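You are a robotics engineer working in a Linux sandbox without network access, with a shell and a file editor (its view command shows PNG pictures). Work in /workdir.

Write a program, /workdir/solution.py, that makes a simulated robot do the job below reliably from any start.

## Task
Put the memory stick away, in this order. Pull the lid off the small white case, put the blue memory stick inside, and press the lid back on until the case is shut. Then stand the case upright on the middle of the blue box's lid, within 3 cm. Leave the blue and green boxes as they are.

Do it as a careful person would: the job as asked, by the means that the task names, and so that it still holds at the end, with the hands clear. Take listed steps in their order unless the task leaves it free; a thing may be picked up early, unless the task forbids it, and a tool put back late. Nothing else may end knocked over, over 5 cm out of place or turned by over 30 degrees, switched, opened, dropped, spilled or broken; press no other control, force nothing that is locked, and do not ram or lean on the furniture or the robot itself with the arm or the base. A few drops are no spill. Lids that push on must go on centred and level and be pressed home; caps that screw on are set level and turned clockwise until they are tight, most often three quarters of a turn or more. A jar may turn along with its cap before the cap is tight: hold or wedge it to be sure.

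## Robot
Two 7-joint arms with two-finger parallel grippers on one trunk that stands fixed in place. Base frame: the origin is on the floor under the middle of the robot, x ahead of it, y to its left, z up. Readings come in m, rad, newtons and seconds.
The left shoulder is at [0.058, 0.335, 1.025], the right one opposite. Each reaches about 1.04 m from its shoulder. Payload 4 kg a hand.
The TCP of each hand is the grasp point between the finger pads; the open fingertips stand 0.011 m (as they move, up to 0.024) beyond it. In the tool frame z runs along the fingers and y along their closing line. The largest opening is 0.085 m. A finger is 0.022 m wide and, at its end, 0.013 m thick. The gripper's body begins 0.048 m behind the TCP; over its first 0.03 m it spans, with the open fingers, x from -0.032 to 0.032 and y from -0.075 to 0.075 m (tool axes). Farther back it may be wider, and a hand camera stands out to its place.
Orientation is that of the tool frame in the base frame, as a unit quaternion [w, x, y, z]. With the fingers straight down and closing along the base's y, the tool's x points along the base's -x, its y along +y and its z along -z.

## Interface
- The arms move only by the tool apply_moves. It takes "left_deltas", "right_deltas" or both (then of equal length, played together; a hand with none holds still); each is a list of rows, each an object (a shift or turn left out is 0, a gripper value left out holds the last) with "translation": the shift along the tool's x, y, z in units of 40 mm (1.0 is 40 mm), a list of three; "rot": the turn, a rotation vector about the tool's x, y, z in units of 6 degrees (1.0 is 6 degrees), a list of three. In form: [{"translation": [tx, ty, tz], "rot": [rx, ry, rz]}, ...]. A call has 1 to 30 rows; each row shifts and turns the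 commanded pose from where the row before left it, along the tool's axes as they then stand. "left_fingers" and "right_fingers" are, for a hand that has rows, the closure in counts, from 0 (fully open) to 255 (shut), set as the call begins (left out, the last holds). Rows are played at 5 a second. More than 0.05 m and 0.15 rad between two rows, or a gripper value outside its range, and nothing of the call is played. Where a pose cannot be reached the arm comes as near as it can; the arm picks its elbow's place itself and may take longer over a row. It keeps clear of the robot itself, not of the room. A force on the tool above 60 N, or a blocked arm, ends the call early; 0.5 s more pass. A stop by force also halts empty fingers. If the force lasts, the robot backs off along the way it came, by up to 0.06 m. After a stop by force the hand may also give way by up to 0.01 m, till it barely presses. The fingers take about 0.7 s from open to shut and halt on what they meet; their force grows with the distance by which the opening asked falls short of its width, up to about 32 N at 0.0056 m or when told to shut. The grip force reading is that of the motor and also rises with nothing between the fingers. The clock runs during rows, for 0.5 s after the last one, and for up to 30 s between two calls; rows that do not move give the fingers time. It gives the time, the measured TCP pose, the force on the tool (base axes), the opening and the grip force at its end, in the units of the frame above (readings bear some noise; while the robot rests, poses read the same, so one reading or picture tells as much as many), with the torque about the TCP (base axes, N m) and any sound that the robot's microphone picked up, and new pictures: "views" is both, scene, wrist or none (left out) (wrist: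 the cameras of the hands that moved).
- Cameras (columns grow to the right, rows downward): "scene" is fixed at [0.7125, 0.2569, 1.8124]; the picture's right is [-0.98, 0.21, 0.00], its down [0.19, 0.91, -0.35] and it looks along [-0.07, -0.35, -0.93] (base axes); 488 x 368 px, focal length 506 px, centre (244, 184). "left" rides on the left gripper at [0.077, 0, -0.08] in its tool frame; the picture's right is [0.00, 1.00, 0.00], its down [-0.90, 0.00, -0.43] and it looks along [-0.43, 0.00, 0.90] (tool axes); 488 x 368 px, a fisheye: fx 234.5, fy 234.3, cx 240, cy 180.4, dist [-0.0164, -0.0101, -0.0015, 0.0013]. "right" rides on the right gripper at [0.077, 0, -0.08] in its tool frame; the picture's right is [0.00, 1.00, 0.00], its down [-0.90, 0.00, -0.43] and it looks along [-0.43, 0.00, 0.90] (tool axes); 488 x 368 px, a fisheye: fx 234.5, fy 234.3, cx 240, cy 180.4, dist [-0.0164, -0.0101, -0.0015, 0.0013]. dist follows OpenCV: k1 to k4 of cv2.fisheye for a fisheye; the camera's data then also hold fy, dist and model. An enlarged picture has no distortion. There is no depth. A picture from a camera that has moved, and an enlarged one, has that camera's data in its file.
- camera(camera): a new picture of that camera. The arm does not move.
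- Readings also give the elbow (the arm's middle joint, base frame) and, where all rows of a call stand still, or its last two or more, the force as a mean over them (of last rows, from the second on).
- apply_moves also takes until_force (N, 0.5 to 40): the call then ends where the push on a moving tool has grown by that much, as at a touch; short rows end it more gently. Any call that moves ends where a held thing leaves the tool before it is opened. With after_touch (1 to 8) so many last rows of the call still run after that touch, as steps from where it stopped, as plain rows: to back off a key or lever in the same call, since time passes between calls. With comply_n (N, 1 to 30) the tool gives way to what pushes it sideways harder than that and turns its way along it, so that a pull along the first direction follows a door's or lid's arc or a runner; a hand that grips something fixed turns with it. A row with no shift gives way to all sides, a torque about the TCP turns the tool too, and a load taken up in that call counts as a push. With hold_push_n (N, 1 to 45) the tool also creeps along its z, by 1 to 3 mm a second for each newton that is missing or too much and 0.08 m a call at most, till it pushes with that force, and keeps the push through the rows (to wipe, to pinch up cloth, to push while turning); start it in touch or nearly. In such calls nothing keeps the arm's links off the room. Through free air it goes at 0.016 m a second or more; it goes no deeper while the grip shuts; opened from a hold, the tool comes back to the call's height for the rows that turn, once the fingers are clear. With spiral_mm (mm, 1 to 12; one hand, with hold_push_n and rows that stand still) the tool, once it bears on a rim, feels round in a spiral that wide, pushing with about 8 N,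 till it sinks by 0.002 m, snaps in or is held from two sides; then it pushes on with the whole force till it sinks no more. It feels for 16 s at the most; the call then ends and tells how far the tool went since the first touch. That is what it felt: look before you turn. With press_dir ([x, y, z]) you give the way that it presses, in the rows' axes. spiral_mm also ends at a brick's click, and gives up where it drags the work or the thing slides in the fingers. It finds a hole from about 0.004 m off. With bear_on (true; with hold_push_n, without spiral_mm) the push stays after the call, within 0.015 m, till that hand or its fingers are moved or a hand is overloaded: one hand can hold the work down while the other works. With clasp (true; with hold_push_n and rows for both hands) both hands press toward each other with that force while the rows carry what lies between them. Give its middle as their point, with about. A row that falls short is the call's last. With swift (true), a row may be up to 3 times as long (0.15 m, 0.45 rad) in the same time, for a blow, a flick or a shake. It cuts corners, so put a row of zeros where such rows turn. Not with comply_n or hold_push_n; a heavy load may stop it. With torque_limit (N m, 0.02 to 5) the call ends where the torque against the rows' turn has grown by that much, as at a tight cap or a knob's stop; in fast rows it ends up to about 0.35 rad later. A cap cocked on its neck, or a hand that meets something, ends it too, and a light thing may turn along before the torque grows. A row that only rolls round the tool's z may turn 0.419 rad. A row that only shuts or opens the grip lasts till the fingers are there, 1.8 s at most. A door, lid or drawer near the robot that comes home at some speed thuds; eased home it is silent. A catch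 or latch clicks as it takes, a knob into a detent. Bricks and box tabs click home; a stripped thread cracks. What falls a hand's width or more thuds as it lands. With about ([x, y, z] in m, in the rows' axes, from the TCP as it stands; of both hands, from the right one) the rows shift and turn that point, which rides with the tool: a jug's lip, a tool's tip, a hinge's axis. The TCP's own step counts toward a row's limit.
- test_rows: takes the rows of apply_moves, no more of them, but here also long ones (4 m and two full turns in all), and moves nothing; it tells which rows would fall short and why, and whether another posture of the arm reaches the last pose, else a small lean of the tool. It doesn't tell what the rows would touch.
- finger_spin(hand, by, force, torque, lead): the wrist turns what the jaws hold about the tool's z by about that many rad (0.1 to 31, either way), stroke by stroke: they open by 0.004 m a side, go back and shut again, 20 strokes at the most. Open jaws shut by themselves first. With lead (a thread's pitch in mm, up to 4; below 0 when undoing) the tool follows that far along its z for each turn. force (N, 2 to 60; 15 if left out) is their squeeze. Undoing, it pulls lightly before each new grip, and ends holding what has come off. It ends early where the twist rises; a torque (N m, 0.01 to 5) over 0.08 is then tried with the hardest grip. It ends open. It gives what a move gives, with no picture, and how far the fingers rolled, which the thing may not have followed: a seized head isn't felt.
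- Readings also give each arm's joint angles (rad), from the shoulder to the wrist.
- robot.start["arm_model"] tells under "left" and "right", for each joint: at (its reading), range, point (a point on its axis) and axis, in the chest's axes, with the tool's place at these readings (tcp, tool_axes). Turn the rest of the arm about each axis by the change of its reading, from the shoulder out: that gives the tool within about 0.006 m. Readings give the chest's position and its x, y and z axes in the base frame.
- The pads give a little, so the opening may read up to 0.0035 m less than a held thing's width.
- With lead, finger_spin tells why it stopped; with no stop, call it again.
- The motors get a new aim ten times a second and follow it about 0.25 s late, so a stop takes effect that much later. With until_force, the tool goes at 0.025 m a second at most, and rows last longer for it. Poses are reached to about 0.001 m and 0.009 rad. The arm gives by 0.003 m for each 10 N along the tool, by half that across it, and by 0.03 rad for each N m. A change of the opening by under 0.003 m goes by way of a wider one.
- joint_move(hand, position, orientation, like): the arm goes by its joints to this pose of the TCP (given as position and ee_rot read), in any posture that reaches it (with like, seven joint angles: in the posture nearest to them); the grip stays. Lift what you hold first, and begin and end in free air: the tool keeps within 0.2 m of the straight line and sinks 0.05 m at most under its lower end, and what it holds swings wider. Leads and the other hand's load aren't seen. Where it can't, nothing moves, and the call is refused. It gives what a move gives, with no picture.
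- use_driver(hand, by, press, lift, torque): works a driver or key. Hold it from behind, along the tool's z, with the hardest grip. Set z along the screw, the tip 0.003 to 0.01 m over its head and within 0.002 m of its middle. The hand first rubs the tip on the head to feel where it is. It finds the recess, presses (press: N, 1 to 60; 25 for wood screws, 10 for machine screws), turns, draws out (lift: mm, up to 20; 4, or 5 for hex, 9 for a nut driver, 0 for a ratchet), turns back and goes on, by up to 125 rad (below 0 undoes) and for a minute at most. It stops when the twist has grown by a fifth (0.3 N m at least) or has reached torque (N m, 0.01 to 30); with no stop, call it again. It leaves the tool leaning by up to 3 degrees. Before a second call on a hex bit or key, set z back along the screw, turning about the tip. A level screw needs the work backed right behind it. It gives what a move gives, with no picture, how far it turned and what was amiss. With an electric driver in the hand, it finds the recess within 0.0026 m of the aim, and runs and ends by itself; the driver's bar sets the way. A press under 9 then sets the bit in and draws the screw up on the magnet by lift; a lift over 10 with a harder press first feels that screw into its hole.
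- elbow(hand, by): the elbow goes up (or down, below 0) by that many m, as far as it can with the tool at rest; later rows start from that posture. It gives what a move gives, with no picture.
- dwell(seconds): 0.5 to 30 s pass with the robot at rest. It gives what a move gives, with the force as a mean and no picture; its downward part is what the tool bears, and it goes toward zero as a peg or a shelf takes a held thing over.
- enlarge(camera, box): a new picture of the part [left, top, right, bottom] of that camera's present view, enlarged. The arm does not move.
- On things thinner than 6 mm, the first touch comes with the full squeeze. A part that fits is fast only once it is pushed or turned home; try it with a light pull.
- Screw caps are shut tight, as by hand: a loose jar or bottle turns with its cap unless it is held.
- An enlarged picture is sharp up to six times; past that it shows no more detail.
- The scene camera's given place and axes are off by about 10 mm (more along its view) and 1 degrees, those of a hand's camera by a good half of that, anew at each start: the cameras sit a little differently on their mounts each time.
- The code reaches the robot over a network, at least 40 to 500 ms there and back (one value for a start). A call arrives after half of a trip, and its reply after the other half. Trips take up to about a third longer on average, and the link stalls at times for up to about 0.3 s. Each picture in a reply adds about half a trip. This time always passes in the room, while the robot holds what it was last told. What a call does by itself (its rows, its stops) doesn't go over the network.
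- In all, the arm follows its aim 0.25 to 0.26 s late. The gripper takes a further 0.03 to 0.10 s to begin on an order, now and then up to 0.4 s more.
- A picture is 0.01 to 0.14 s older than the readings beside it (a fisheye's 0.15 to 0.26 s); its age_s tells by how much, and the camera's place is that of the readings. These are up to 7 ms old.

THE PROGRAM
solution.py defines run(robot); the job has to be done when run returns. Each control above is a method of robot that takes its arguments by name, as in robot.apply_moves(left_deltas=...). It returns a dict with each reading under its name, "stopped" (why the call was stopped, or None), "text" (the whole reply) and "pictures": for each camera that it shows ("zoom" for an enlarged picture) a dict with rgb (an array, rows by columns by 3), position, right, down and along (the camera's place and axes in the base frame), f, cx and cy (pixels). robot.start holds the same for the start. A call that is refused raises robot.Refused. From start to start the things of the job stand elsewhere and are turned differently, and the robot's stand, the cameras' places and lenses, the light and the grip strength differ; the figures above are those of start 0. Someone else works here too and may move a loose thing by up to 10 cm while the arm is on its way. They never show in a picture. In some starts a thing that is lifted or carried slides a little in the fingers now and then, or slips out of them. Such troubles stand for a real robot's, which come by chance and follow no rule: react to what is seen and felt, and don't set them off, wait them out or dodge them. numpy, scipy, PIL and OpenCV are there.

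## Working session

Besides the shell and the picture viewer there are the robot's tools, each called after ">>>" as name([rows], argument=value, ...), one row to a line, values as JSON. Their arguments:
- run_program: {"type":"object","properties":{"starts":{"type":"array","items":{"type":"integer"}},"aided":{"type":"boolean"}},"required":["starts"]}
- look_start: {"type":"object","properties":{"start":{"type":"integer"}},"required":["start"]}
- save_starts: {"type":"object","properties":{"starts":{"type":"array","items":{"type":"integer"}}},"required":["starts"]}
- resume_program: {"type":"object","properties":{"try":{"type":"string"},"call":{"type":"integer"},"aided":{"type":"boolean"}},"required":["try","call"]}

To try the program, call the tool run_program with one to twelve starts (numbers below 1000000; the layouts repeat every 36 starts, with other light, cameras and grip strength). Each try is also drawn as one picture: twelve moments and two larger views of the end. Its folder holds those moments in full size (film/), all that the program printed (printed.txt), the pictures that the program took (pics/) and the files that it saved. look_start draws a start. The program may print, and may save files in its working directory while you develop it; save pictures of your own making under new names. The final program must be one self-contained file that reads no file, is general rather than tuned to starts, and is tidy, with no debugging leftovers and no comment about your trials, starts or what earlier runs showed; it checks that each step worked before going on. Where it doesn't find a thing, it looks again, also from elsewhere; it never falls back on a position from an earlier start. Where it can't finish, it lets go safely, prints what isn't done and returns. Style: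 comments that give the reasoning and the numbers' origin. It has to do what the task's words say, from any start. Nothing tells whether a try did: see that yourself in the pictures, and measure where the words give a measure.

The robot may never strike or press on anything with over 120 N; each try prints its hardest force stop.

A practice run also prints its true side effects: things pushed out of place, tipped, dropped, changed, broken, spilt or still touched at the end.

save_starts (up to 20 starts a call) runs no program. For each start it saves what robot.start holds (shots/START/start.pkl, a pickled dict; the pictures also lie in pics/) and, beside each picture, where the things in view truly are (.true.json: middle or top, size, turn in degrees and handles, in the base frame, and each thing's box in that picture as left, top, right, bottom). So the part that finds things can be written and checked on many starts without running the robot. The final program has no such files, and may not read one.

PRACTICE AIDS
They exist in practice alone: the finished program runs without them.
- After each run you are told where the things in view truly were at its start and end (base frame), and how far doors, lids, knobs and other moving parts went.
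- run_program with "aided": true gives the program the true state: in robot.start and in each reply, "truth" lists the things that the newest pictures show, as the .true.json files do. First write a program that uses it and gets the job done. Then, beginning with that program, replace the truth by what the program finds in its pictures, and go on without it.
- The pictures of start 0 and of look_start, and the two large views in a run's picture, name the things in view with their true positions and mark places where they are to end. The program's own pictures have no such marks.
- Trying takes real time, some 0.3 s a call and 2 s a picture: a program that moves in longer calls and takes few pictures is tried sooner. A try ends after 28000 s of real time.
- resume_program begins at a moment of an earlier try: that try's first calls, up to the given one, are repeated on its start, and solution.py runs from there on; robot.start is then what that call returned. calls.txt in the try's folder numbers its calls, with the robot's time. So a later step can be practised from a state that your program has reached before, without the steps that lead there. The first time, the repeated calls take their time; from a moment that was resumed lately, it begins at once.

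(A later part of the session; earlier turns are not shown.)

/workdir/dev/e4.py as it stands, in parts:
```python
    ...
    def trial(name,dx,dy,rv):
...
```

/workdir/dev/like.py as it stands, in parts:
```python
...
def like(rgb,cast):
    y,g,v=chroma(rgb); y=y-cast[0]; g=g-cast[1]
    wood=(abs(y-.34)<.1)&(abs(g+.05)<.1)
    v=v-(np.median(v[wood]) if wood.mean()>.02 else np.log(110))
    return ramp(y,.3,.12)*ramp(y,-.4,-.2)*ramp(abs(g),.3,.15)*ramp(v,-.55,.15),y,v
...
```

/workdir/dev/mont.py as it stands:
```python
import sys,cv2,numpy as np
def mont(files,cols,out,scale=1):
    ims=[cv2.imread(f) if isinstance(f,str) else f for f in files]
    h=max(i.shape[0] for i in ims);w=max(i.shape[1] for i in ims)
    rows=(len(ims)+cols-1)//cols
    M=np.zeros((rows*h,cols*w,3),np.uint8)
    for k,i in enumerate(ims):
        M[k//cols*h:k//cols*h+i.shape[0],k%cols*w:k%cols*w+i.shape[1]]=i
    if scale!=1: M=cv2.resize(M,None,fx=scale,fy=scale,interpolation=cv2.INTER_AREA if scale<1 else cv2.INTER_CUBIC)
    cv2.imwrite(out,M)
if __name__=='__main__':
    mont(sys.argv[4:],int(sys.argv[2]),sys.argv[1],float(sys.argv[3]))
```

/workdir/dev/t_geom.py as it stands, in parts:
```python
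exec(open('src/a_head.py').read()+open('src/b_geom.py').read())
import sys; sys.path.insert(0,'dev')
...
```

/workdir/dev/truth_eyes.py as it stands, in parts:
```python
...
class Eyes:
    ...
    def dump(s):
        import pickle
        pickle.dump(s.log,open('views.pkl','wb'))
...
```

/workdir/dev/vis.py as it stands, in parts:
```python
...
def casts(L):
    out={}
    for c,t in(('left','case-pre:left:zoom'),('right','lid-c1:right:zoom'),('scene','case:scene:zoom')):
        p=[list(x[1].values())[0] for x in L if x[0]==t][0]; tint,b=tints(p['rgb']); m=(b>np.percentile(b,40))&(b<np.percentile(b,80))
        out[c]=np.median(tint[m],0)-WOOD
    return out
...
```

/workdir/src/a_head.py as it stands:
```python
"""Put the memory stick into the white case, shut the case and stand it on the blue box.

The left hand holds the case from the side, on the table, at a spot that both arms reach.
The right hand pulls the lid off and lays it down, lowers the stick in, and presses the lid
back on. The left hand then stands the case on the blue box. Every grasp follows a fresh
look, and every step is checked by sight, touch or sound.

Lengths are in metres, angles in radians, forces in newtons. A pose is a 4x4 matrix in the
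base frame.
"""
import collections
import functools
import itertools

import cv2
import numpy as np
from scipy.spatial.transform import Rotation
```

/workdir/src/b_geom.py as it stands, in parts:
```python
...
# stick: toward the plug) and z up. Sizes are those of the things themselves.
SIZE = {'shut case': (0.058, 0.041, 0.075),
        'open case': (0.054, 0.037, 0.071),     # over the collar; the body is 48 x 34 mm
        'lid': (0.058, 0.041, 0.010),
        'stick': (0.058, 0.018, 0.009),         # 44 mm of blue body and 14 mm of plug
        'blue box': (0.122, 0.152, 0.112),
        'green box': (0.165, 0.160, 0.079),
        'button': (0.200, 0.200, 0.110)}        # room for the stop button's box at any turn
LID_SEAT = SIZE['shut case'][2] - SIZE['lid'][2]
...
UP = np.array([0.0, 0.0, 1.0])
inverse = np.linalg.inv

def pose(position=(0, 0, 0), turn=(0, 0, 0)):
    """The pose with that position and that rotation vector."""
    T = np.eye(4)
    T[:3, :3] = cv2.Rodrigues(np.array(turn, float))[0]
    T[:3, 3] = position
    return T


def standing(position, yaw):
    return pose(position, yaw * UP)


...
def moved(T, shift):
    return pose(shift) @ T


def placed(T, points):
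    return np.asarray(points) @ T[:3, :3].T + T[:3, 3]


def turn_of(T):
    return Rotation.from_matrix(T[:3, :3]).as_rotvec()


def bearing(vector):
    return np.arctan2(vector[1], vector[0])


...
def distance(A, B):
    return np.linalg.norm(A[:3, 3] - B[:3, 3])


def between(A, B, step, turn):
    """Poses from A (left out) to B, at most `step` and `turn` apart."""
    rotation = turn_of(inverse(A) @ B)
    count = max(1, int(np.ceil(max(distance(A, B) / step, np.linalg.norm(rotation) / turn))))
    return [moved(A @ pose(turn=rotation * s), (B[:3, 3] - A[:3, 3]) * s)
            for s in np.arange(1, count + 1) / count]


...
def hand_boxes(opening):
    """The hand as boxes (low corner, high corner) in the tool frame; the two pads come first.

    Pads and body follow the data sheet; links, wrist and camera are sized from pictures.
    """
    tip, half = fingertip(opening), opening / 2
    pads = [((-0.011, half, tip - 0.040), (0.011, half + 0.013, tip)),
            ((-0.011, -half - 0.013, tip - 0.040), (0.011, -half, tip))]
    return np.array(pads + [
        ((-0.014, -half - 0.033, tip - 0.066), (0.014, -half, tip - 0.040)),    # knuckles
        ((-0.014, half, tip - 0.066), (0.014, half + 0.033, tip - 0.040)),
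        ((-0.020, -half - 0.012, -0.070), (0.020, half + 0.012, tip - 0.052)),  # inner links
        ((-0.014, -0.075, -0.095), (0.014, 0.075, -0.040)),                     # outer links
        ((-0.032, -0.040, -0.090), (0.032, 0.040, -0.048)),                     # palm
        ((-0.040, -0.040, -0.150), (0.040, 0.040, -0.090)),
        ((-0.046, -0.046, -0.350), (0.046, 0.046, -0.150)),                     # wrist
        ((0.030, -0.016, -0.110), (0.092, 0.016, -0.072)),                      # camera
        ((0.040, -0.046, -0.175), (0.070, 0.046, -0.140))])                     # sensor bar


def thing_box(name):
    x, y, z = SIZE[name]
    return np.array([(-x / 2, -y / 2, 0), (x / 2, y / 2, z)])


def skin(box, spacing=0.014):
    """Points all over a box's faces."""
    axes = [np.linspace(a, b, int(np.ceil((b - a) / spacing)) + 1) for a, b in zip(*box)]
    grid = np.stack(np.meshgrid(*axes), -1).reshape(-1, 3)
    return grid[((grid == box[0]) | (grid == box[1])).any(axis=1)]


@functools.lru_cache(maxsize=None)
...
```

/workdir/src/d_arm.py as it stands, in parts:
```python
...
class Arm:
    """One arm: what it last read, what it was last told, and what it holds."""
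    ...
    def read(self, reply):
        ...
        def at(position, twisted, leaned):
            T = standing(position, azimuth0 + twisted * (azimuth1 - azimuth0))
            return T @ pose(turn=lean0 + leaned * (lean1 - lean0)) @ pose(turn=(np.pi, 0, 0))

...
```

```bash
cd /workdir; python - <<'E'
s=open('src/b_geom.py').read()
s=s.replace("""        ((-0.040, -0.040, -0.150), (0.040, 0.040, -0.090)),
        ((-0.046, -0.046, -0.350), (0.046, 0.046, -0.150)),                     # wrist
        ((0.030, -0.016, -0.110), (0.092, 0.016, -0.072)),                      # camera
        ((0.040, -0.046, -0.175), (0.070, 0.046, -0.140))])                     # sensor bar
""","""        ((-0.053, -0.053, -0.180), (0.053, 0.053, -0.080)),                     # housing
        ((-0.048, -0.048, -0.350), (0.048, 0.048, -0.180)),                     # wrist
        ((0.030, -0.016, -0.110), (0.092, 0.016, -0.072)),                      # camera
        ((0.040, -0.046, -0.175), (0.070, 0.046, -0.140))])                     # sensor bar
""").replace("Pads and body follow the data sheet; links, wrist and camera are sized from pictures.","Pads and palm follow the data sheet; the rest is measured on the hand.")
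s=s.replace("""'open case': (0.054, 0.037, 0.071),     # over the collar; the body is 48 x 34 mm""","""'open case': (0.048, 0.034, 0.071),""")
s=s.replace('''def thing_box(name):
    x, y, z = SIZE[name]
    return np.array([(-x / 2, -y / 2, 0), (x / 2, y / 2, z)])
''','''def thing_box(name):
    x, y, z = SIZE[name]
    return np.array([(-x / 2, -y / 2, 0), (x / 2, y / 2, z)])


def middle(name, T):
    return placed(T, SIZE[name][2] / 2 * UP)


def top(name, T):
    return placed(T, SIZE[name][2] * UP)
''')
s=s.replace('''def between(A''','''def angle(A, B):
    return np.linalg.norm(turn_of(inverse(A) @ B))


def upright(T):
    return T[2, 2] > np.cos(np.radians(12))


def between(A''')
open('src/b_geom.py','w').write(s)
E
cat > src/c_eyes.py <<'E'


# ---------------------------------------------------------------------------- seeing
def rings(*sections, power=5, x=0.0):
    """Points round a rounded rectangle (a superellipse) for each (length, width, height) in mm."""
    turn = np.linspace(0, 2 * np.pi, 48, endpoint=False)
    unit = np.column_stack([np.cos(turn), np.sin(turn)])
    unit /= np.linalg.norm(unit, power, axis=1, keepdims=True)
    return np.vstack([np.column_stack([unit * (length / 2, width / 2) + (x, 0), np.full(48, z)])
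                      for length, width, z in sections]) / 1000


def corners(name):
    return np.array(list(itertools.product(*thing_box(name).T)))


# What draws a thing's outline, as measured in close pictures: convex parts, the foremost
# first; -1 marks a hollow. Of the stick it is the blue body.
LID_SHAPE = rings((54.7, 38.5, 0.3), (55.7, 39.5, 1.3), (55.7, 39.5, 8.3), (54.9, 38.7, 9.2))
BODY_SHAPE = rings((44, 31, 0), (47.8, 33.8, 3), (47, 33.3, 65))
STICK_SHAPE = rings((40.4, 13.5, 0), (43.8, 17, 2), (43.8, 17, 7), (40.4, 13.5, 9), power=10, x=-6.5)
SHAPES = {'lid': [(LID_SHAPE, 1)],
          'shut case': [(LID_SHAPE + (LID_SEAT + 0.0003) * UP, 1), (BODY_SHAPE, 1)],
          'open case': [(rings((44.1, 31.2, 71.3)), -1),
                        (rings((48.4, 34.3, 64.5), (48.4, 34.3, 71.3)), 1), (BODY_SHAPE, 1)],
          'stick': [(STICK_SHAPE, 1)],
          'blue box': [(corners('blue box'), 1)],
          'green box': [(corners('green box'), 1)]}
PLUG = skin(np.array([(0.019, -0.004, 0.003), (0.027, 0.004, 0.006)]), 0.002)
WHITE = ('shut case', 'open case', 'lid')

# How a thing can rest on a level surface, its usual way first. The shut case lies on its
# lid's edge, which stands out 3.5 mm on the long and 5 mm on the short sides.
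QUARTER = np.pi / 2
RESTS = {'shut case': [pose(), pose(0.017 * UP, (QUARTER - 0.054, 0, 0)),
                       pose(0.024 * UP, (0, QUARTER - 0.077, 0)), pose(0.075 * UP, (np.pi, 0, 0))],
         'open case': [pose(), pose(0.017 * UP, (QUARTER, 0, 0)), pose(0.024 * UP, (0, QUARTER, 0))],
         'stick': [pose(), pose(0.009 * UP, (QUARTER, 0, 0)),
                   pose(0.029 * UP, (0, -QUARTER, 0)), pose(0.029 * UP, (0, QUARTER, 0))],
         'lid': [pose()], 'blue box': [pose()], 'green box': [pose()]}

# Colours are (yellowness, greenness): logarithms of channel ratios, 0 for the white case.
# The wood lies this far from white in any light, and so serves as the white balance.
WOOD = np.array([0.34, -0.05])
CAMERAS = ('scene', 'left', 'right')
AHEAD = np.array([0.6, 0.05, 0.78])         # where a table stands that both arms can work on
ARMS_LENGTH = 1.05                          # things farther from the robot are none of its job

# How far a pose may differ from its guess: along and about the base's axes.
BOUND, FREE = 1e-4, 1.0
RESTING = (FREE, FREE, BOUND, BOUND, BOUND, FREE)
LOOSE = (0.006, 0.006, 0.006, 0.1, 0.1, 0.1)
SURE = 0.65                                 # this much of an outline must lie on edges

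Sighting = collections.namedtuple('Sighting', 'view points planes sure pose')


def ramp(x, zero, one):
    return np.clip((x - zero) / (one - zero), 0, 1)


def tints(rgb):
    """Each pixel's colour, and the logarithm of its brightness."""
    smooth = cv2.GaussianBlur(rgb.astype(np.float32), (0, 0), 0.8)
    red, green, blue = np.log(smooth + 4).transpose(2, 0, 1)
    return np.dstack([(red + green) / 2 - blue, green - red]), green


def stated_pose(picture):
    T = pose(picture['position'])
    T[:3, :3] = np.column_stack([picture['right'], picture['down'], picture['along']])
    return T


def half_turn(name):
    """The half turn that leaves a thing's outline as it is."""
    return pose(2 * SHAPES[name][-1][0].mean(axis=0) * (1, 1, 0), np.pi * UP)


class View:
    """A picture without distortion, and for each thing how much each pixel looks like it."""

    def __init__(self, picture, camera, cast):
        self.index = 6 * CAMERAS.index(camera)
        self.stated = stated_pose(picture)
        self.f, self.centre = picture['f'], np.array([picture['cx'], picture['cy']])
        tint, bright = tints(picture['rgb'])
        yellow, green = (tint - np.float32(cast)).transpose(2, 0, 1)
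        wood = (abs(yellow - WOOD[0]) < 0.14) & (abs(green - WOOD[1]) < 0.1)
        bright = bright - (np.median(bright[wood]) if wood.mean() > 0.02 else np.log(110))
        grey = ramp(yellow, 0.3, 0.12) * ramp(yellow, -0.4, -0.2) * ramp(abs(green), 0.3, 0.15)
        # Against the wood the fingers' brightness is about -0.7 and the lid's 0.45.
        self.like = dict.fromkeys(WHITE, grey * ramp(bright, -0.6, 0.5))
        self.like['stick'] = ramp(yellow, -0.1, -0.5) * ramp(green, 0.1, 0.3)           # (-0.8, 0.5)
        self.like['blue box'] = ramp(yellow, -0.15, -0.45) * ramp(green, 0.3, 0.15)     # (-0.6, 0)
        self.like['green box'] = ramp(green, 0.15, 0.5) * ramp(yellow, -0.1, 0.1)       # (0.4, 0.7)
        self.like['button'] = ramp(green, -0.4, -0.7)
        self.like['wood'] = np.float32(wood & (bright > -0.6))
        self.like['metal'] = ramp(abs(yellow - WOOD[0]), 0.03, 0.3)
        # The hands and the blue box may stand in front of a thing.
        self.like['cover'] = np.float32((grey > 0.5) & (bright < -0.3) | (self.like['blue box'] > 0.5))

    def frame(self, belief):
        """The camera's pose, corrected for how it sits on its mount."""
        return self.stated @ pose(*belief[self.index:self.index + 6].reshape(2, 3))

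    def pixels(self, points):
        return self.centre + self.f * points[..., :2] / np.maximum(points[..., 2:], 0.01)

    def rays(self, pixels):
        return np.insert((pixels - self.centre) / self.f, 2, 1, axis=-1)

    def sample(self, name, pixels):
        values = cv2.remap(self.like[name], np.float32(pixels).reshape(1, -1, 2), None,
                           cv2.INTER_LINEAR, borderMode=cv2.BORDER_REPLICATE)
        return values.reshape(pixels.shape[:-1])

    def blobs(self, name):
        """The patches of a thing's colour as (mask, centre, area), the largest first."""
        mask = cv2.morphologyEx(np.uint8(self.like[name] > 0.33), cv2.MORPH_OPEN, np.ones((2, 2)))
        count, labels, stats, centres = cv2.connectedComponentsWithStats(mask)
        order = sorted(range(1, count), key=lambda k: -stats[k, cv2.CC_STAT_AREA])
        return [(labels == k, centres[k], stats[k, cv2.CC_STAT_AREA]) for k in order[:12]]

    def outline(self, name, T):
        """The points on the outline of a thing at T (camera frame), and the outward normals."""
        found, nearer = [], []
        for part, sign in SHAPES[name]:
            if sign < 0 and inverse(T)[2, 3] < part[0, 2] + 0.02:
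                continue                    # a hollow shows only from its open side
            pixels = np.float32(self.pixels(placed(T, part)))
            a = cv2.convexHull(pixels, returnPoints=False)[:, 0]
            b = np.roll(a, -1)
            lengths = np.linalg.norm(pixels[b] - pixels[a], axis=1)
            run = np.interp(np.arange(0.5, 60) / 60 * lengths.sum(),
                            np.append(0, lengths.cumsum()), np.arange(len(a) + 1))
            k, share = run.astype(int), run[:, None] % 1
            points = part[a[k]] * (1 - share) + part[b[k]] * share
            normals = sign * (pixels[b[k]] - pixels[a[k]])[:, ::-1] * (1, -1) / lengths[k, None]
            bare = [all(cv2.pointPolygonTest(hull, p.tolist(), False) < 0 for hull in nearer)
                    for p in self.pixels(placed(T, points))]
            found.append(np.hstack([points, normals])[bare])
            if sign > 0:
                nearer.append(pixels[a])
        return np.hsplit(np.vstack(found), [3])

    def edges(self, name, T, reach):
        """Seek the thing's edge up to `reach` metres to each side of its outline.

        Returns the outline's points that have one, the planes from the camera through these
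        edges, and the share of the uncovered outline that has its edge close by.
        """
        points, normals = self.outline(name, T)
        pixels = self.pixels(placed(T, points))
        span = int(np.clip(reach * self.f / T[2, 3], 3, 60))
        offsets = np.arange(-span - 3, span + 4)
        profile = self.sample(name, pixels[:, None] + offsets[:, None] * normals[:, None])
        fall, offsets = profile[:, :-4] - profile[:, 4:], offsets[2:-2]
        best = 1 + np.argmax((fall * (1 - 0.5 * abs(offsets) / span))[:, 1:-1], axis=1)
        before, peak, after = (fall[np.arange(len(best)), best + i] for i in (-1, 0, 1))
        vertex = (after - before) / np.maximum(4 * peak - 2 * before - 2 * after, 1e-6)
        offset = offsets[best] + np.clip(vertex, -1, 1)
        tangents = np.insert(normals[:, ::-1] * (1, -1), 2, 0, axis=1)
        planes = np.cross(self.rays(pixels + offset[:, None] * normals), tangents)
        planes /= np.linalg.norm(planes, axis=1, keepdims=True)

        shown = ((pixels > 2) & (pixels < np.array(self.like[name].shape[::-1]) - 3)).all(axis=1)
        inside = pixels - 3 * normals
        bare = shown & (self.sample('cover', inside) - self.sample(name, inside) < 0.5)
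        seen = shown & (peak > 0.07)
        close = seen & (abs(offset) < span / 2 + 0.5)
        return points[seen], planes[seen], close.sum() / max((close | bare).sum(), 0.6 * len(points))

    def overlay(self, name, T, worth):
        """Slide the thing's silhouette over a map at quarter size to where it covers the most.

        Returns what it covers there, and the shift in full pixels.
        """
        parts = [self.pixels(placed(T, part)) / 4 for part, sign in SHAPES[name] if sign > 0]
        low, high = np.floor(np.vstack(parts).min(axis=0)), np.ceil(np.vstack(parts).max(axis=0))
        if (high - low).max() > 200:
            return -np.inf, np.zeros(2)
        silhouette = np.zeros((high - low + 1).astype(int)[::-1], np.float32)
        for part in parts:
            cv2.fillConvexPoly(silhouette, cv2.convexHull(np.int32(16 * (part - low))), 1, shift=4)
        rows, columns = silhouette.shape
        covered = cv2.matchTemplate(np.pad(worth, ((rows,), (columns,))), silhouette, cv2.TM_CCORR)
        _, most, _, place = cv2.minMaxLoc(covered)
        return most, 4 * (place - low - (columns, rows)) + 1.5


class Eyes:
    """Finds the things, and learns on the way how the cameras sit and how high the table is."""

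    def __init__(self, robot, arms):
        self.robot, self.arms = robot, arms
        self.first = robot.start['pictures']
        self.mounts = {side: inverse(arm.pose) @ stated_pose(self.first[side]) for side, arm in arms.items()}
        self.casts = {}
        self.at = {}                        # where the things are that no hand carries
        self.table_outline = None
        # Six corrections for each camera, in its own frame, then the table's height. The
        # cameras' spreads are the data sheet's, the largest along the view.
        self.belief = np.append(np.zeros(18), AHEAD[2])
        scene, hand = [0.008, 0.008, 0.015] + [0.012] * 3, [0.004, 0.004, 0.008] + [0.008] * 3
        self.certainty = np.diag(np.array(scene + hand + hand + [0.03]) ** -2)

    # ---- pictures
    def picture(self, camera, point, radius):
        """An enlarged picture of what lies round a point, or None if that is out of view."""
        lens = self.first[camera]
        C = stated_pose(lens) if camera == 'scene' else self.arms[camera].pose @ self.mounts[camera]
        x, y, z = placed(inverse(C), point)
        off_axis = np.arctan2(np.hypot(x, y), z)
        # The fisheyes are near enough to equidistant for choosing a part of the picture.
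        spread = lens['f'] * (np.tan(off_axis) if camera == 'scene' else off_axis)
        centre = (lens['cx'], lens['cy']) + spread * np.array([x, y]) / max(np.hypot(x, y), 1e-9)
        size = np.array(lens['rgb'].shape[1::-1])
        half = np.clip(lens['f'] * np.arctan(radius / np.linalg.norm((x, y, z))), 30, 150)
        if off_axis > np.radians(62) or (abs(centre - size / 2) > size / 2 + half / 2).any():
            return None
        centre = np.clip(centre, half, size - half)
        box = np.append(centre - half, centre + half).astype(int).tolist()
        return self.robot.enlarge(camera=camera, box=box)['pictures']['zoom']

    def view(self, camera, point, radius):
        if camera not in self.casts and not self.balance(camera):
            return None
        picture = self.picture(camera, point, radius)
        return picture and View(picture, camera, self.casts[camera])

    def balance(self, camera):
        """Take a camera's colour cast from the wood: brighter than floor and hands, not white."""
        picture = self.picture(camera, AHEAD, 0.15)
        if picture:
            tint, bright = tints(picture['rgb'])
            usable = picture['rgb'].max(axis=2) < 250
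            low, high = np.percentile(bright[usable], (60, 90))
            self.casts[camera] = np.median(tint[usable & (bright >= low) & (bright <= high)], axis=0) - WOOD
        return bool(picture)

    # ---- the table
    @property
    def table(self):
        return self.belief[18]

    def touched_table(self, height):
        """A touch tells the table's height to 0.3 mm, and through that something of the cameras."""
        self.certainty[18, 18] += 0.0003 ** -2
        change = np.linalg.inv(self.certainty)[18] * (height - self.table) / 0.0003 ** 2
        self.adopt(self.belief + change)

    def adopt(self, belief):
        for name, T in self.at.items():
            self.at[name] = moved(T, (belief[18] - self.table) * UP)
        self.belief = belief

    def hit(self, view, pixels, height):
        """Where the rays through the pixels come down to that height."""
        C = view.frame(self.belief)
        rays = view.rays(pixels) @ C[:3, :3].T
        return C[:3, 3] + rays * (height - C[2, 3]) / np.minimum(rays[..., 2:], -1e-3)

    def find_table(self):
        """The table's outline is the hull of the wood, since things on it only make holes."""
        view = View(self.robot.camera(camera='scene')['pictures']['scene'], 'scene', self.casts['scene'])
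        wood = view.blobs('wood')[0][0]
        hull = cv2.convexHull(cv2.findNonZero(np.uint8(wood)))[:, 0]
        self.table_outline = np.float32(self.hit(view, hull, self.table)[:, :2])
        for _, centre, area in view.blobs('button')[:1]:
            self.at['button'] = pose(self.hit(view, centre, self.table + 0.1) - 0.1 * UP)

    def inland(self, point):
        """How far inside the table's edge a point lies."""
        return cv2.pointPolygonTest(self.table_outline, (float(point[0]), float(point[1])), True)

    def level(self, name, view, pixel):
        """The height of what a thing seen at that pixel rests on."""
        if name == 'blue box':
            return self.table + SIZE['green box'][2]
        if name != 'green box' and 'blue box' in self.at:
            box = self.at['blue box']
            height = top('blue box', box)[2]
            spot = placed(inverse(box), self.hit(view, pixel, height + SIZE[name][2] / 2))
            if view.stated[2, 3] > height + 0.05 and (abs(spot) < thing_box('blue box')[1] + 0.01)[:2].all():
                return height
        return self.table

    # ---- fitting outlines
    def solve(self, sightings, guess, spread, blurs):
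        """The pose and the corrections that best put the outlines on the edges that were found.

        Errors along an outline go together, so its 60 points count as 10 only, each good to
        0.3 mm and half a pixel. Cauchy weights disarm edges that stray by more than the blur.
        """
        prior = np.diag(np.append(np.zeros(19), np.array(spread) ** -2.0))
        prior[:19, :19] = self.certainty
        rests = spread == RESTING           # then the thing rises and sinks with the table
        x, T = np.zeros(25), guess
        for blur in blurs:
            certainty, slope = prior.copy(), prior @ x
            for view, points, planes, *_ in sightings:
                C = view.frame(self.belief + x[:19])
                seen = placed(inverse(C) @ T, points)
                error = (seen * planes).sum(axis=1)
                normals = planes @ C[:3, :3].T
                J = np.zeros((len(points), 25))
                J[:, view.index:view.index + 6] = -np.hstack([planes, np.cross(seen, planes)])
                J[:, 18] = rests * normals[:, 2]
                J[:, 19:] = np.hstack([normals, np.cross(points @ T[:3, :3].T, normals)])
                noise = 0.0003 + 0.5 * abs(seen[:, 2]) / view.f
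                weight = 10 / 60 / noise ** 2 / (1 + (error / (noise + blur)) ** 2)
                certainty += J.T @ (weight[:, None] * J)
                slope += J.T @ (weight * error)
            x -= np.linalg.solve(certainty, slope)
            T = moved(guess, x[19:22] + rests * x[18] * UP)
            T[:3, :3] = pose(turn=x[22:])[:3, :3] @ T[:3, :3]
        return T, self.belief + x[:19], certainty

    def align(self, view, name, guess, spread):
        """Draw the thing's outline onto its edges, from 6 mm off down to 1.5 mm."""
        T, belief = guess, self.belief
        scale = max(1, SIZE[name][0] / 0.07)        # the boxes are less true to their shape
        for reach in scale * np.array([0.006, 0.005, 0.003, 0.002, 0.0015]):
            found = (view,) + view.edges(name, inverse(view.frame(belief)) @ T, reach)
            T, belief, _ = self.solve([found], guess, spread, [reach / 3 - 0.0005] * 3)
        in_camera = inverse(view.frame(belief)) @ T
        if name == 'stick' and spread == RESTING and abs(T[2, 0]) < 0.5:
            # The blue body looks the same from both ends; the plug is where the wood is hidden.
            ahead, behind = (view.sample('metal', view.pixels(placed(S, PLUG))).mean()
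                             for S in (in_camera, in_camera @ half_turn(name)))
            if behind > ahead:
                T, in_camera = T @ half_turn(name), in_camera @ half_turn(name)
        return Sighting(view, *view.edges(name, in_camera, reach), T)

    def fit(self, view, name, blob):
        """Try each way of resting and each turn on a patch of colour; refine the best of them."""
        mask, centre, _ = blob
        worth = np.where(mask, 1, np.maximum(view.like['cover'], view.like[name] > 0.33) - 1)
        worth = cv2.resize(np.float32(worth), None, fx=0.25, fy=0.25, interpolation=cv2.INTER_AREA)
        to_camera, level = inverse(view.frame(self.belief)), self.level(name, view, centre)
        guesses = []
        for rest in RESTS[name]:
            trials = []
            for yaw in np.radians(np.arange(0, 180 if upright(rest) else 360, 12)):
                T = standing(level * UP, yaw) @ rest
                inner = placed(T, SHAPES[name][-1][0].mean(axis=0))
                covered, shift = view.overlay(name, to_camera @ moved(T, self.hit(view, centre, inner[2]) - inner), worth)
                trials.append((covered, moved(T, self.hit(view, centre + shift, inner[2]) - inner)))
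            guesses += sorted(trials, key=lambda trial: -trial[0])[:2]
        most = max(covered for covered, _ in guesses)
        fits = [self.align(view, name, T, RESTING) for covered, T in guesses if covered >= most - 0.2 * abs(most)]
        return max(fits, key=lambda s: s.sure + 0.1 * upright(s.pose))

    # ---- looking
    def patches(self, view, name):
        """The patches of colour that could be the thing, by size and place: (place, blob)."""
        x, y, z = SIZE[name]
        for blob in view.blobs(name):
            place = self.hit(view, blob[1], self.level(name, view, blob[1]) + z / 2)
            area = blob[2] * (placed(inverse(view.stated), place)[2] / view.f) ** 2
            on_table = self.table_outline is None or self.inland(place) > -0.06
            if on_table and np.hypot(*place[:2]) < ARMS_LENGTH and 0.06 < area / (x * y + x * z) < 2.5:
                yield place, blob

    def around(self, name, camera, point):
        return self.view(camera, point, 0.045 + 0.6 * max(SIZE[name]))

    def recognise(self, view, name, near):
        """The thing, if one of the two patches nearest to a point is it and nothing else white."""
        for _, blob in sorted(self.patches(view, name), key=lambda p: np.linalg.norm(p[0] - near))[:2]:
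            found = self.fit(view, name, blob)
            rivals = [other for other in WHITE if name in WHITE and other != name]
            if found.sure > SURE and all(self.fit(view, other, blob).sure < found.sure + 0.05 for other in rivals):
                return found
        return None

    def check(self, name, camera, T):
        """Look for a resting thing where it should be."""
        view = self.around(name, camera, middle(name, T))
        if not view:
            return None
        found = self.align(view, name, T, RESTING)
        return found if found.sure > SURE + 0.1 else self.recognise(view, name, middle(name, T))

    def search(self, name, camera, near):
        """Look for a resting thing all over the table, nearest to a point first."""
        view = self.view(camera, near * (1, 1, 0) + self.table * UP, 0.6)
        places = [place for place, _ in self.patches(view, name)] if view else []
        for place in sorted(places, key=lambda place: np.linalg.norm(place - near))[:4]:
            view = self.around(name, camera, place)
            found = view and self.recognise(view, name, place)
            if found:
                return found
        return None

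    def merge(self, name, sightings, learn=False):
        """Note a resting thing's pose from several sightings, the closest one leading.

        If the thing stood still for all of them, their differences tell how the cameras sit.
        """
        lead = max(sightings, key=lambda s: s.sure * s.view.f / distance(s.view.stated, s.pose))
        agreeing = []
        for s in sightings:
            if s.pose[:3, 0] @ lead.pose[:3, 0] < -0.5:
                s = s._replace(points=placed(half_turn(name), s.points), pose=s.pose @ half_turn(name))
            if distance(s.pose, lead.pose) < 0.06 and angle(s.pose, lead.pose) < 0.2:
                agreeing.append(s)
        T, belief, C = self.solve(agreeing, lead.pose, RESTING, (0.03, 0.01, 0.003, 0.001, 0, 0))
        if learn:
            self.certainty = C[:19, :19] - C[:19, 19:] @ np.linalg.solve(C[19:, 19:], C[19:, :19])
            self.adopt(belief)
        self.at[name] = moved(T, (self.table - belief[18]) * UP)
        return self.at[name]
E
```

```text
(no output)
```

```bash
cd /workdir; cat >> src/c_eyes.py <<'E'

    def locate(self, name, cameras, learn=False, every=False):
        """Find a resting thing anew, with the first camera that shows it or with every one."""
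        guess, sightings = self.at.get(name), []
        for camera in cameras:
            found = guess is not None and self.check(name, camera, guess)
            if not found and not sightings:
                found = self.search(name, camera, AHEAD if guess is None else middle(name, guess))
            if found:
                sightings.append(found)
                guess = sightings[0].pose
                if not every:
                    break
        return self.merge(name, sightings, learn) if sightings else None
E
cat > dev/debug.py <<'E'


# ======== development only
import time as _time, pickle as _pickle, traceback as _tb
_LOG=open('log.txt','w'); _TR={}; _N=[0]; _T=[0.]; _CALL=[0]
def log(*a): print('[%d %.0fs]'%(_CALL[0],_T[0]),*a,file=_LOG,flush=True)
_TN={'shut case':'small case','open case':'small case','lid':'small case lid','stick':'usb stick','blue box':'box lid','green box':'green'}
def _note(r):
    _T[0]=r.get('time',_T[0]) or _T[0]
    for t in r.get('truth',[]) or []:
        _TR['green' if t['name']=='box' and t['size'][0]>.15 else t['name']]=t
def _vs(name,T):
    t=_TR.get(_TN[name]); s='%s z%.3f yaw %.0f tilt %.0f'%(np.round(T[:2,3],3),T[2,3],np.degrees(bearing(T[:3,0])),np.degrees(np.arccos(min(1,T[2,2]))))
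    if t:
        c=placed(T,UP*({'shut case':.0355,'blue box':.099}.get(name,SIZE[name][2]/2))); per=360 if name=='stick' else 90 if name=='green box' else 180
        s+=' ERR %s %.1f (true tilt %s)'%(np.round((c-t['centre'])*1000,1),(np.degrees(bearing(T[:3,0]))-t['yaw']+per/2)%per-per/2,t['tilt'])
    return s
class _Spy:
    def __init__(s,r): s._r=r; s.start=r.start; s.Refused=r.Refused; _note(r.start)
    def __getattr__(s,k):
        f=getattr(s._r,k)
        def g(**kw):
            r=f(**kw); _CALL[0]+=1; _note(r)
            if r.get('stopped') and 'as much as was asked' not in r['stopped']: log('STOPPED',r['stopped'])
            if k!='test_rows' and 'heard' in r['text']: log([l for l in r['text'].splitlines() if l.startswith('heard')])
            return r
        return g
_vi=View.__init__
def _vinit(s,picture,camera,cast): _vi(s,picture,camera,cast); s.pic=picture; s.cam=camera; s.cast=cast; _N[0]+=1; s.n=_N[0]; _LAST[0]=s
View.__init__=_vinit; _LAST=[None]
def _save(E,v,name,s,tag):
    im=np.ascontiguousarray(v.pic['rgb'][...,::-1])
    if s:
        T,b,_=E.solve([s],s.pose,LOOSE,[0]*3); Tc=inverse(v.frame(b))@T
        for p in v.pixels(placed(Tc,v.outline(name,Tc)[0])): cv2.circle(im,(int(p[0]*8),int(p[1]*8)),10,(0,0,255),-1,cv2.LINE_AA,3)
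    cv2.putText(im,'%d %s %s %s %s'%(v.n,tag,name,v.cam,'%.2f'%s.sure if s else 'NONE'),(4,18),0,.6,(0,255,255),2); cv2.imwrite('v%03d.jpg'%v.n,im)
    if not s or s.sure<.75: _pickle.dump((v.pic,v.cam,v.cast,E.belief,E.certainty,dict(E.at),E.table_outline),open('v%03d.pkl'%v.n,'wb'))
def _wrap(cls,k,after):
    f=getattr(cls,k)
    def g(s,*a,**kw):
        n=_N[0]; r=f(s,*a,**kw); after(s,r,n,*a,**kw); return r
    setattr(cls,k,g)
def _seen(tag):
    def after(E,r,n,name,camera,*a,**kw):
        log('  ',tag,name,camera,'v%d'%_N[0] if _N[0]>n else 'no view','sure %.2f '%r.sure+_vs(name,r.pose) if r else 'NONE')
        if _N[0]>n: _save(E,_LAST[0],name,r,tag)
    return after
for _k in('check','search','glimpse'):
    if hasattr(Eyes,_k): _wrap(Eyes,_k,_seen(_k))
_wrap(Eyes,'merge',lambda E,r,n,name,s,learn=False:log(' MERGE',name,len(s),_vs(name,r),('table %.4f '%E.table+str(np.round(E.belief[:18]*1000).astype(int))) if learn else ''))
_run=run
def run(robot):
    t=_time.process_time()
    try: _run(_Spy(robot))
    except Exception: log(_tb.format_exc()); print(_tb.format_exc()[-600:])
    log('cpu %.0f'%(_time.process_time()-t))
E
cat > dev/e6.py <<'E'
def run(robot):
    E=Eyes(robot,{s:Arm(robot,s) for s in('left','right')})
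    E.locate('blue box',CAMERAS,True,True); E.find_table()
    for n in('shut case','stick','green box'): E.locate(n,CAMERAS,n!='green box',True)
    log('casts',{k:np.round(v,2) for k,v in E.casts.items()},'button',np.round(E.at['button'][:3,3]-E.at['shut case'][:3,3],3) if 'button' in E.at else None)
    c=np.array(_TR['small case']['centre'][:2])
    log('outline',[round(E.inland(c+d)*1000) for d in np.array([[-.345,-.075],[-.245,.025],[-.145,.125],[0,.27],[-.245,-.175],[-.145,-.275],[0,-.42]])])
E
cat src/a_head.py src/b_geom.py src/c_eyes.py src/d_arm.py dev/e6.py dev/debug.py > solution.py; python -c "import solution"; rm -f log.txt
```

```text
(no output)
```

>>> run_program(starts=[0,1,2,3,4,5,7,8,13,15,17,19], aided=true)

```text
start 0: the program ran to its end; ended at 11 s after 20 calls; force stops 0; side effects: none; picture: runs/012_start0/film.png
truly, at the start (base frame, m): small case middle [0.71, 0.156, 0.82], turned 107.0 degrees; usb stick middle [0.625, 0.15, 0.789], turned 134.0 degrees; box lid middle [0.86, 0.022, 0.963], turned 113.0 degrees; small case lid middle [0.71, 0.156, 0.855], turned 107.0 degrees
truly, at the end (base frame, m): small case middle [0.71, 0.156, 0.82], turned 107.0 degrees; usb stick middle [0.625, 0.15, 0.789], turned 134.0 degrees; box lid middle [0.86, 0.022, 0.963], turned 113.0 degrees; small case lid middle [0.71, 0.156, 0.855], turned 107.0 degrees

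start 1: the program ran to its end; ended at 5 s after 20 calls; force stops 0; side effects: none; picture: runs/012_start1/film.png
truly, at the start (base frame, m): small case middle [0.675, 0.121, 0.82], turned 107.0 degrees; usb stick middle [0.484, 0.066, 0.789], turned 139.0 degrees; box lid middle [0.824, -0.014, 0.963], turned 112.0 degrees; small case lid middle [0.675, 0.121, 0.855], turned 107.0 degrees
truly, at the end (base frame, m): small case middle [0.675, 0.121, 0.82], turned 107.0 degrees; usb stick middle [0.484, 0.066, 0.789], turned 139.0 degrees; box lid middle [0.824, -0.014, 0.963], turned 112.0 degrees; small case lid middle [0.675, 0.121, 0.855], turned 107.0 degrees

start 2: the program ran to its end; ended at 5 s after 20 calls; force stops 0; side effects: none; picture: runs/012_start2/film.png
truly, at the start (base frame, m): small case middle [0.675, 0.121, 0.82], turned 107.0 degrees; usb stick middle [0.566, -0.08, 0.789], turned -139.0 degrees; box lid middle [0.824, -0.014, 0.963], turned 112.0 degrees; small case lid middle [0.675, 0.121, 0.855], turned 107.0 degrees
truly, at the end (base frame, m): small case middle [0.675, 0.121, 0.82], turned 107.0 degrees; usb stick middle [0.566, -0.08, 0.789], turned -139.0 degrees; box lid middle [0.824, -0.014, 0.963], turned 112.0 degrees; small case lid middle [0.675, 0.121, 0.855], turned 107.0 degrees

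start 3: the program ran to its end; ended at 16 s after 21 calls; force stops 0; side effects: none; picture: runs/012_start3/film.png
truly, at the start (base frame, m): small case middle [0.71, 0.085, 0.82], turned 107.0 degrees; usb stick middle [0.612, -0.091, 0.789], turned -72.0 degrees; box lid middle [0.86, -0.049, 0.963], turned 112.0 degrees
truly, at the end (base frame, m): small case middle [0.71, 0.085, 0.82], turned 107.0 degrees; usb stick middle [0.612, -0.091, 0.789], turned -72.0 degrees; box lid middle [0.86, -0.049, 0.963], turned 112.0 degrees

start 4: the program ran to its end; ended at 8 s after 20 calls; force stops 0; side effects: none; picture: runs/012_start4/film.png
truly, at the start (base frame, m): small case middle [0.675, 0.121, 0.82], turned 107.0 degrees; usb stick middle [0.453, -0.049, 0.789], turned 78.0 degrees; box lid middle [0.824, -0.014, 0.963], turned 113.0 degrees
truly, at the end (base frame, m): small case middle [0.675, 0.121, 0.82], turned 107.0 degrees; usb stick middle [0.453, -0.049, 0.789], turned 78.0 degrees; box lid middle [0.824, -0.014, 0.963], turned 113.0 degrees

start 5: the program ran to its end; ended at 14 s after 20 calls; force stops 0; side effects: none; picture: runs/012_start5/film.png
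truly, at the start (base frame, m): small case middle [0.71, 0.156, 0.82], turned 107.0 degrees; usb stick middle [0.554, -0.059, 0.789], turned -144.0 degrees; box lid middle [0.86, 0.022, 0.963], turned 112.0 degrees
truly, at the end (base frame, m): small case middle [0.71, 0.156, 0.82], turned 107.0 degrees; usb stick middle [0.554, -0.059, 0.789], turned -144.0 degrees; box lid middle [0.86, 0.022, 0.963], turned 112.0 degrees

start 7: the program ran to its end; ended at 16 s after 22 calls; force stops 0; side effects: none; picture: runs/012_start7/film.png
truly, at the start (base frame, m): small case middle [0.675, 0.121, 0.82], turned 107.0 degrees; usb stick middle [0.628, -0.098, 0.789], turned -46.0 degrees; box lid middle [0.824, -0.014, 0.963], turned 112.0 degrees; small case lid middle [0.675, 0.121, 0.855], turned 107.0 degrees
truly, at the end (base frame, m): small case middle [0.675, 0.121, 0.82], turned 107.0 degrees; usb stick middle [0.628, -0.098, 0.789], turned -46.0 degrees; box lid middle [0.824, -0.014, 0.963], turned 112.0 degrees; small case lid middle [0.675, 0.121, 0.855], turned 107.0 degrees

start 8: the program ran to its end; ended at 4 s after 20 calls; force stops 0; side effects: none; picture: runs/012_start8/film.png
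truly, at the start (base frame, m): small case middle [0.71, 0.085, 0.82], turned 107.0 degrees; usb stick middle [0.587, 0.071, 0.789], turned 86.0 degrees; box lid middle [0.86, -0.049, 0.963], turned 112.0 degrees; small case lid middle [0.71, 0.085, 0.855], turned 107.0 degrees
truly, at the end (base frame, m): small case middle [0.71, 0.085, 0.82], turned 107.0 degrees; usb stick middle [0.587, 0.071, 0.789], turned 86.0 degrees; box lid middle [0.86, -0.049, 0.963], turned 112.0 degrees; small case lid middle [0.71, 0.085, 0.855], turned 107.0 degrees

start 13: the program ran to its end; ended at 8 s after 20 calls; force stops 0; side effects: none; picture: runs/012_start13/film.png
truly, at the start (base frame, m): small case middle [0.71, 0.085, 0.82], turned 107.0 degrees; usb stick middle [0.586, 0.093, 0.789], turned -137.0 degrees; box lid middle [0.86, -0.049, 0.963], turned 112.0 degrees; small case lid middle [0.71, 0.085, 0.855], turned 107.0 degrees
truly, at the end (base frame, m): small case middle [0.71, 0.085, 0.82], turned 107.0 degrees; usb stick middle [0.586, 0.093, 0.789], turned -137.0 degrees; box lid middle [0.86, -0.049, 0.963], turned 112.0 degrees; small case lid middle [0.71, 0.085, 0.855], turned 107.0 degrees

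start 15: the program ran to its end; ended at 12 s after 20 calls; force stops 0; side effects: none; picture: runs/012_start15/film.png
truly, at the start (base frame, m): small case middle [0.64, 0.156, 0.82], turned 107.0 degrees; usb stick middle [0.652, -0.059, 0.789], turned -80.0 degrees; box lid middle [0.789, 0.022, 0.963], turned 112.0 degrees; box middle [0.789, 0.022, 0.912], turned 112.0 degrees; small case lid middle [0.64, 0.156, 0.855], turned 107.0 degrees
truly, at the end (base frame, m): small case middle [0.64, 0.156, 0.82], turned 107.0 degrees; usb stick middle [0.652, -0.059, 0.789], turned -80.0 degrees; box lid middle [0.789, 0.022, 0.963], turned 112.0 degrees; box middle [0.789, 0.022, 0.912], turned 112.0 degrees; small case lid middle [0.64, 0.156, 0.855], turned 107.0 degrees

start 17: the program ran to its end; ended at 5 s after 25 calls; force stops 0; side effects: none; picture: runs/012_start17/film.png
truly, at the start (base frame, m): small case middle [0.71, 0.085, 0.82], turned 107.0 degrees; usb stick middle [0.754, -0.144, 0.789], turned -51.0 degrees; box lid middle [0.86, -0.049, 0.963], turned 112.0 degrees; small case lid middle [0.71, 0.085, 0.855], turned 107.0 degrees
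truly, at the end (base frame, m): small case middle [0.71, 0.085, 0.82], turned 107.0 degrees; usb stick middle [0.754, -0.144, 0.789], turned -51.0 degrees; box lid middle [0.86, -0.049, 0.963], turned 112.0 degrees; small case lid middle [0.71, 0.085, 0.855], turned 107.0 degrees

start 19: the program ran to its end; ended at 12 s after 20 calls; force stops 0; side effects: none; picture: runs/012_start19/film.png
truly, at the start (base frame, m): small case middle [0.746, 0.121, 0.82], turned 107.0 degrees; usb stick middle [0.574, 0.092, 0.789], turned 98.0 degrees; box lid middle [0.895, -0.014, 0.963], turned 112.0 degrees
truly, at the end (base frame, m): small case middle [0.746, 0.121, 0.82], turned 107.0 degrees; usb stick middle [0.574, 0.092, 0.789], turned 98.0 degrees; box lid middle [0.895, -0.014, 0.963], turned 112.0 degrees
```

```bash
cd /workdir/runs; cat 012_start0/log.txt | cut -c1-230; for d in 012_start*; do echo == $d; grep -E "MERGE|NONE|outline|cpu|Error" $d/log.txt | sed -e 's/.*MERGE//' -e 's/\[[^]]*\] z0.* ERR/ERR/' -e 's/(true tilt 0)//' -e 's/\(table [0-9.]*\).*/\1/' | tr '\n' '|' | cut -c1-620; echo; done
```

```text
[3 0s]    search blue box scene v2 sure 1.00 [0.87  0.046] z0.857 yaw 113 tilt 0 ERR [ 9.8 24.5 -7.3] -0.1 (true tilt 0)
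[5 0s]    check blue box left v3 sure 0.89 [0.874 0.013] z0.850 yaw 112 tilt 0 ERR [ 13.5  -9.1 -14.5] -0.9 (true tilt 0)
[7 0s]    check blue box right v4 sure 1.00 [0.861 0.02 ] z0.856 yaw 112 tilt 0 ERR [ 0.7 -2.3 -8.1] -0.8 (true tilt 0)
[7 0s]  MERGE blue box 3 [0.867 0.02 ] z0.852 yaw 112 tilt 0 ERR [  6.5  -2.2 -12. ] -0.6 (true tilt 0) table 0.7753 [ -2 -11   9  13   5   6   3  -2  -3   0   5  -2   0   2   5   1   0  -1]
[10 0s]    search shut case scene v7 sure 1.00 [0.715 0.157] z0.775 yaw 107 tilt 0 ERR [ 5.1  1.1 -9.1] -0.0 (true tilt 0)
[11 0s]    check shut case left v8 sure 0.89 [0.714 0.159] z0.777 yaw 106 tilt 0 ERR [ 4.   2.7 -7.3] -0.8 (true tilt 0)
[12 0s]    check shut case right v9 NONE
[12 0s]  MERGE shut case 2 [0.712 0.159] z0.778 yaw 107 tilt 0 ERR [ 1.9  3.3 -6.4] -0.5 (true tilt 0) table 0.7762 [ -1 -10   7  13   8   8   2  -1  -1   1   7  -4   1   1   3   2   1  -1]
[14 0s]    search stick scene v11 sure 1.00 [0.625 0.153] z0.776 yaw 134 tilt 0 ERR [ 0.5  3.  -8.3] 0.3 (true tilt 0)
[15 0s]    check stick left v12 sure 1.00 [0.628 0.153] z0.776 yaw 134 tilt 0 ERR [ 3.4  3.  -8.6] 0.4 (true tilt 0)
[16 0s]    check stick right v13 sure 0.89 [0.631 0.14 ] z0.776 yaw -46 tilt 0 ERR [ 6.2 -9.9 -8.4] 179.8 (true tilt 0)
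[16 0s]  MERGE stick 3 [0.627 0.154] z0.773 yaw 134 tilt 0 ERR [  2.4   3.7 -11.7] 0.3 (true tilt 0) table 0.7731 [  4 -12  12   8   2   8   1  -1  -3   5   9  -5   2   2  10   4   8   8]
[18 0s]    search green box scene v15 sure 0.81 [0.868 0.004] z0.773 yaw 112 tilt 0
[19 0s]    check green box left v16 NONE
[20 0s]    check green box right v17 sure 0.98 [0.866 0.003] z0.773 yaw 112 tilt 0
[20 0s]  MERGE green box 2 [0.867 0.003] z0.773 yaw 112 tilt 0 
[20 0s] casts {'scene': array([-0.05,  0.04]), 'left': array([-0.07,  0.06]), 'right': array([-0.05,  0.03])} button None
[20 0s] outline [1, 6, -35, -207, 2, 3, 3]
[20 0s] cpu 2
== 012_start0
 blue box 3 ERR [  6.5  -2.2 -12. ] -0.6  table 0.7753|[12 0s]    check shut case right v9 NONE| shut case 2 ERR [ 1.9  3.3 -6.4] -0.5  table 0.7762| stick 3 ERR [  2.4   3.7 -11.7] 0.3  table 0.7731|[19 0s]    check green box left v16 NONE| green box 2 [0.867 0.003] z0.773 yaw 112 tilt 0 |[20 0s] outline [1, 6, -35, -207, 2, 3, 3]|[20 0s] cpu 2|

== 012_start1
 blue box 3 ERR [10.9 -5.6 -4.9] 0.0  table 0.7843|[12 0s]    check shut case right v9 NONE| shut case 2 ERR [ 3.6  0.1 -1.1] -0.5  table 0.7832| stick 3 ERR [ 1.1  0.6 -2.1] -0.1  table 0.7826|[19 0s]    check green box left v16 NONE| green box 2 [ 0.832 -0.035] z0.783 yaw 112 tilt 0 |[20 0s] outline [-6, -2, -3, -161, -3, -1, 1]|[20 0s] cpu 3|

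== 012_start13
[5 0s]    check blue box left v3 NONE| blue box 2 ERR [ 4.4  5.6 -2.3] 0.3  table 0.7832|[12 0s]    check shut case right v9 NONE| shut case 2 ERR [6.  6.1 1.1] 0.0  table 0.7841| stick 3 ERR [6.3 4.4 0.4] -0.2  table 0.7850| green box 3 [ 0.873 -0.067] z0.785 yaw 112 tilt 0 |[20 0s] outline [-2, 8, 8, 8, -1, -1, -37]|[20 0s] cpu 2|

== 012_start15
 blue box 3 ERR [6.2 2.7 1.3] 0.9  table 0.7892| shut case 3 ERR [-2.4  7.9  2.9] 0.5  table 0.7875|[15 0s]    check stick left v12 NONE| stick 2 ERR [-5.4  4.3  2.8] -0.6  table 0.7872|[19 0s]    check green box left v16 NONE| green box 2 [0.79  0.006] z0.787 yaw 112 tilt 0 |[20 0s] outline [-4, 2, 4, 6, 2, 0, -2]|[20 0s] cpu 3|

== 012_start17
 blue box 3 ERR [11.   4.4 -7.4] 0.8  table 0.7835|[12 0s]    check shut case right v9 NONE| shut case 2 ERR [-0.2  7.4 -4.3] 0.5  table 0.7814|[13 0s]    search stick scene v10 NONE|[16 0s]    search stick left v13 NONE|[21 0s]    search stick right v18 NONE|[24 0s]    check green box left v21 NONE| green box 2 [ 0.864 -0.064] z0.781 yaw 114 tilt 0 |[25 0s] outline [-8, 3, 4, 5, -6, -7, -8]|[25 0s] cpu 3|

== 012_start19
[5 0s]    check blue box left v3 NONE| blue box 2 ERR [13.8 12.6 -6.8] 0.9  table 0.7947|[12 0s]    check shut case right v9 NONE| shut case 2 ERR [9.7 6.9 1. ] 0.4  table 0.7905| stick 3 ERR [-4.6  5.3  4.7] -0.0  table 0.7896|[19 0s]    check green box left v16 NONE| green box 2 [ 0.902 -0.027] z0.790 yaw 113 tilt 0 |[20 0s] outline [-21, 0, 2, 4, -20, -21, -22]|[20 0s] cpu 3|

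== 012_start2
 blue box 3 ERR [ 6.4 -3.3  1.2] 0.1  table 0.7829| shut case 3 ERR [ 4.8 -0.8  1.3] -0.4  table 0.7855| stick 3 ERR [ 3.9 -3.1  0.2] -0.4  table 0.7848| green box 3 [ 0.836 -0.037] z0.786 yaw 112 tilt 0 |[20 0s] outline [0, 5, 4, 2, 2, 4, 5]|[20 0s] cpu 2|

== 012_start3
 blue box 3 ERR [11.  -1.1 -2.9] 0.5  table 0.7791| shut case 3 ERR [ 7.8  2.  -2.8] 0.2  table 0.7803|[15 0s]    check stick left v12 NONE| stick 2 ERR [ 6.4 -1.3 -3.5] 0.4  table 0.7807|[18 0s]    search green box scene v15 NONE| green box 2 [ 0.877 -0.069] z0.781 yaw 24 tilt 0 |[21 0s] outline [-9, 0, 1, 1, -4, -4, -4]|[21 0s] cpu 2|

== 012_start4
 blue box 3 ERR [  8.9  -5.7 -13.6] -0.2  table 0.7727|[12 0s]    check shut case right v9 NONE| shut case 2 ERR [ 0.6 -2.7 -9.7] 0.1  table 0.7725| stick 3 ERR [ -2.5  -6.8 -12.4] -0.2  table 0.7719| green box 3 [ 0.832 -0.036] z0.772 yaw 113 tilt 0 |[20 0s] outline [-1, 1, 2, -132, 6, 5, 4]|[20 0s] cpu 3|

== 012_start5
 blue box 3 ERR [  8.5  -2.9 -13.6] 0.4  table 0.7935|[11 0s]    check shut case left v8 NONE|[12 0s]    check shut case right v9 NONE| shut case 1 ERR [3.  0.  9.1] 0.3  table 0.7936| stick 3 ERR [-13.5   1.    6.8] -0.5  table 0.7922|[19 0s]    check green box left v16 NONE| green box 2 [0.856 0.001] z0.792 yaw 112 tilt 0 |[20 0s] outline [-5, 1, 2, -67, -2, -2, -3]|[20 0s] cpu 4|

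== 012_start7
 blue box 3 ERR [ 14.5  -5.6 -11.6] 0.3  table 0.7834| shut case 3 ERR [-1.1  2.  -6.4] 0.1  table 0.7781| stick 3 ERR [ -9.    3.2 -10.4] 0.1  table 0.7744|[18 0s]    search green box scene v15 NONE|[20 0s]    search green box left v17 NONE| green box 1 [ 0.819 -0.029] z0.775 yaw 22 tilt 0 |[22 0s] outline [-7, -3, -3, -6, -3, -2, -1]|[22 0s] cpu 3|

== 012_start8
 blue box 3 ERR [15.  -6.  -4.7] 0.4  table 0.7818|[12 0s]    check shut case right v9 NONE| shut case 2 ERR [ 8.6  0.2 -3.7] -0.7  table 0.7803| stick 3 ERR [ 5.8 -0.3 -4.4] -0.1  table 0.7801| green box 3 [ 0.873 -0.072] z0.781 yaw 112 tilt 0 |[20 0s] outline [-9, -6, -6, -7, 0, 0, 1]|[20 0s] cpu 3|
```

```bash
cd /workdir/runs; python ../dev/mont.py ../dev/m1.png 4 0.8 012_start0/v002.jpg 012_start0/v003.jpg 012_start0/v004.jpg 012_start0/v017.jpg 012_start7/v002.jpg 012_start7/v003.jpg 012_start7/v004.jpg 012_start7/v015.jpg 012_start17/v010.jpg 012_start17/v018.jpg 012_start5/v008.jpg 012_start0/v016.jpg; grep -h "casts" 012_start*/log.txt | sed 's/.*button//'
```

```text
 None
 None
 [ 0.202  0.202 -0.001]
 [0.208 0.199 0.   ]
 [0.211 0.201 0.001]
 [0.202 0.207 0.005]
 [ 0.207  0.203 -0.   ]
 [ 0.208  0.204 -0.001]
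 None
 [ 0.199  0.19  -0.   ]
 [0.214 0.196 0.   ]
 [ 0.21   0.199 -0.   ]
```

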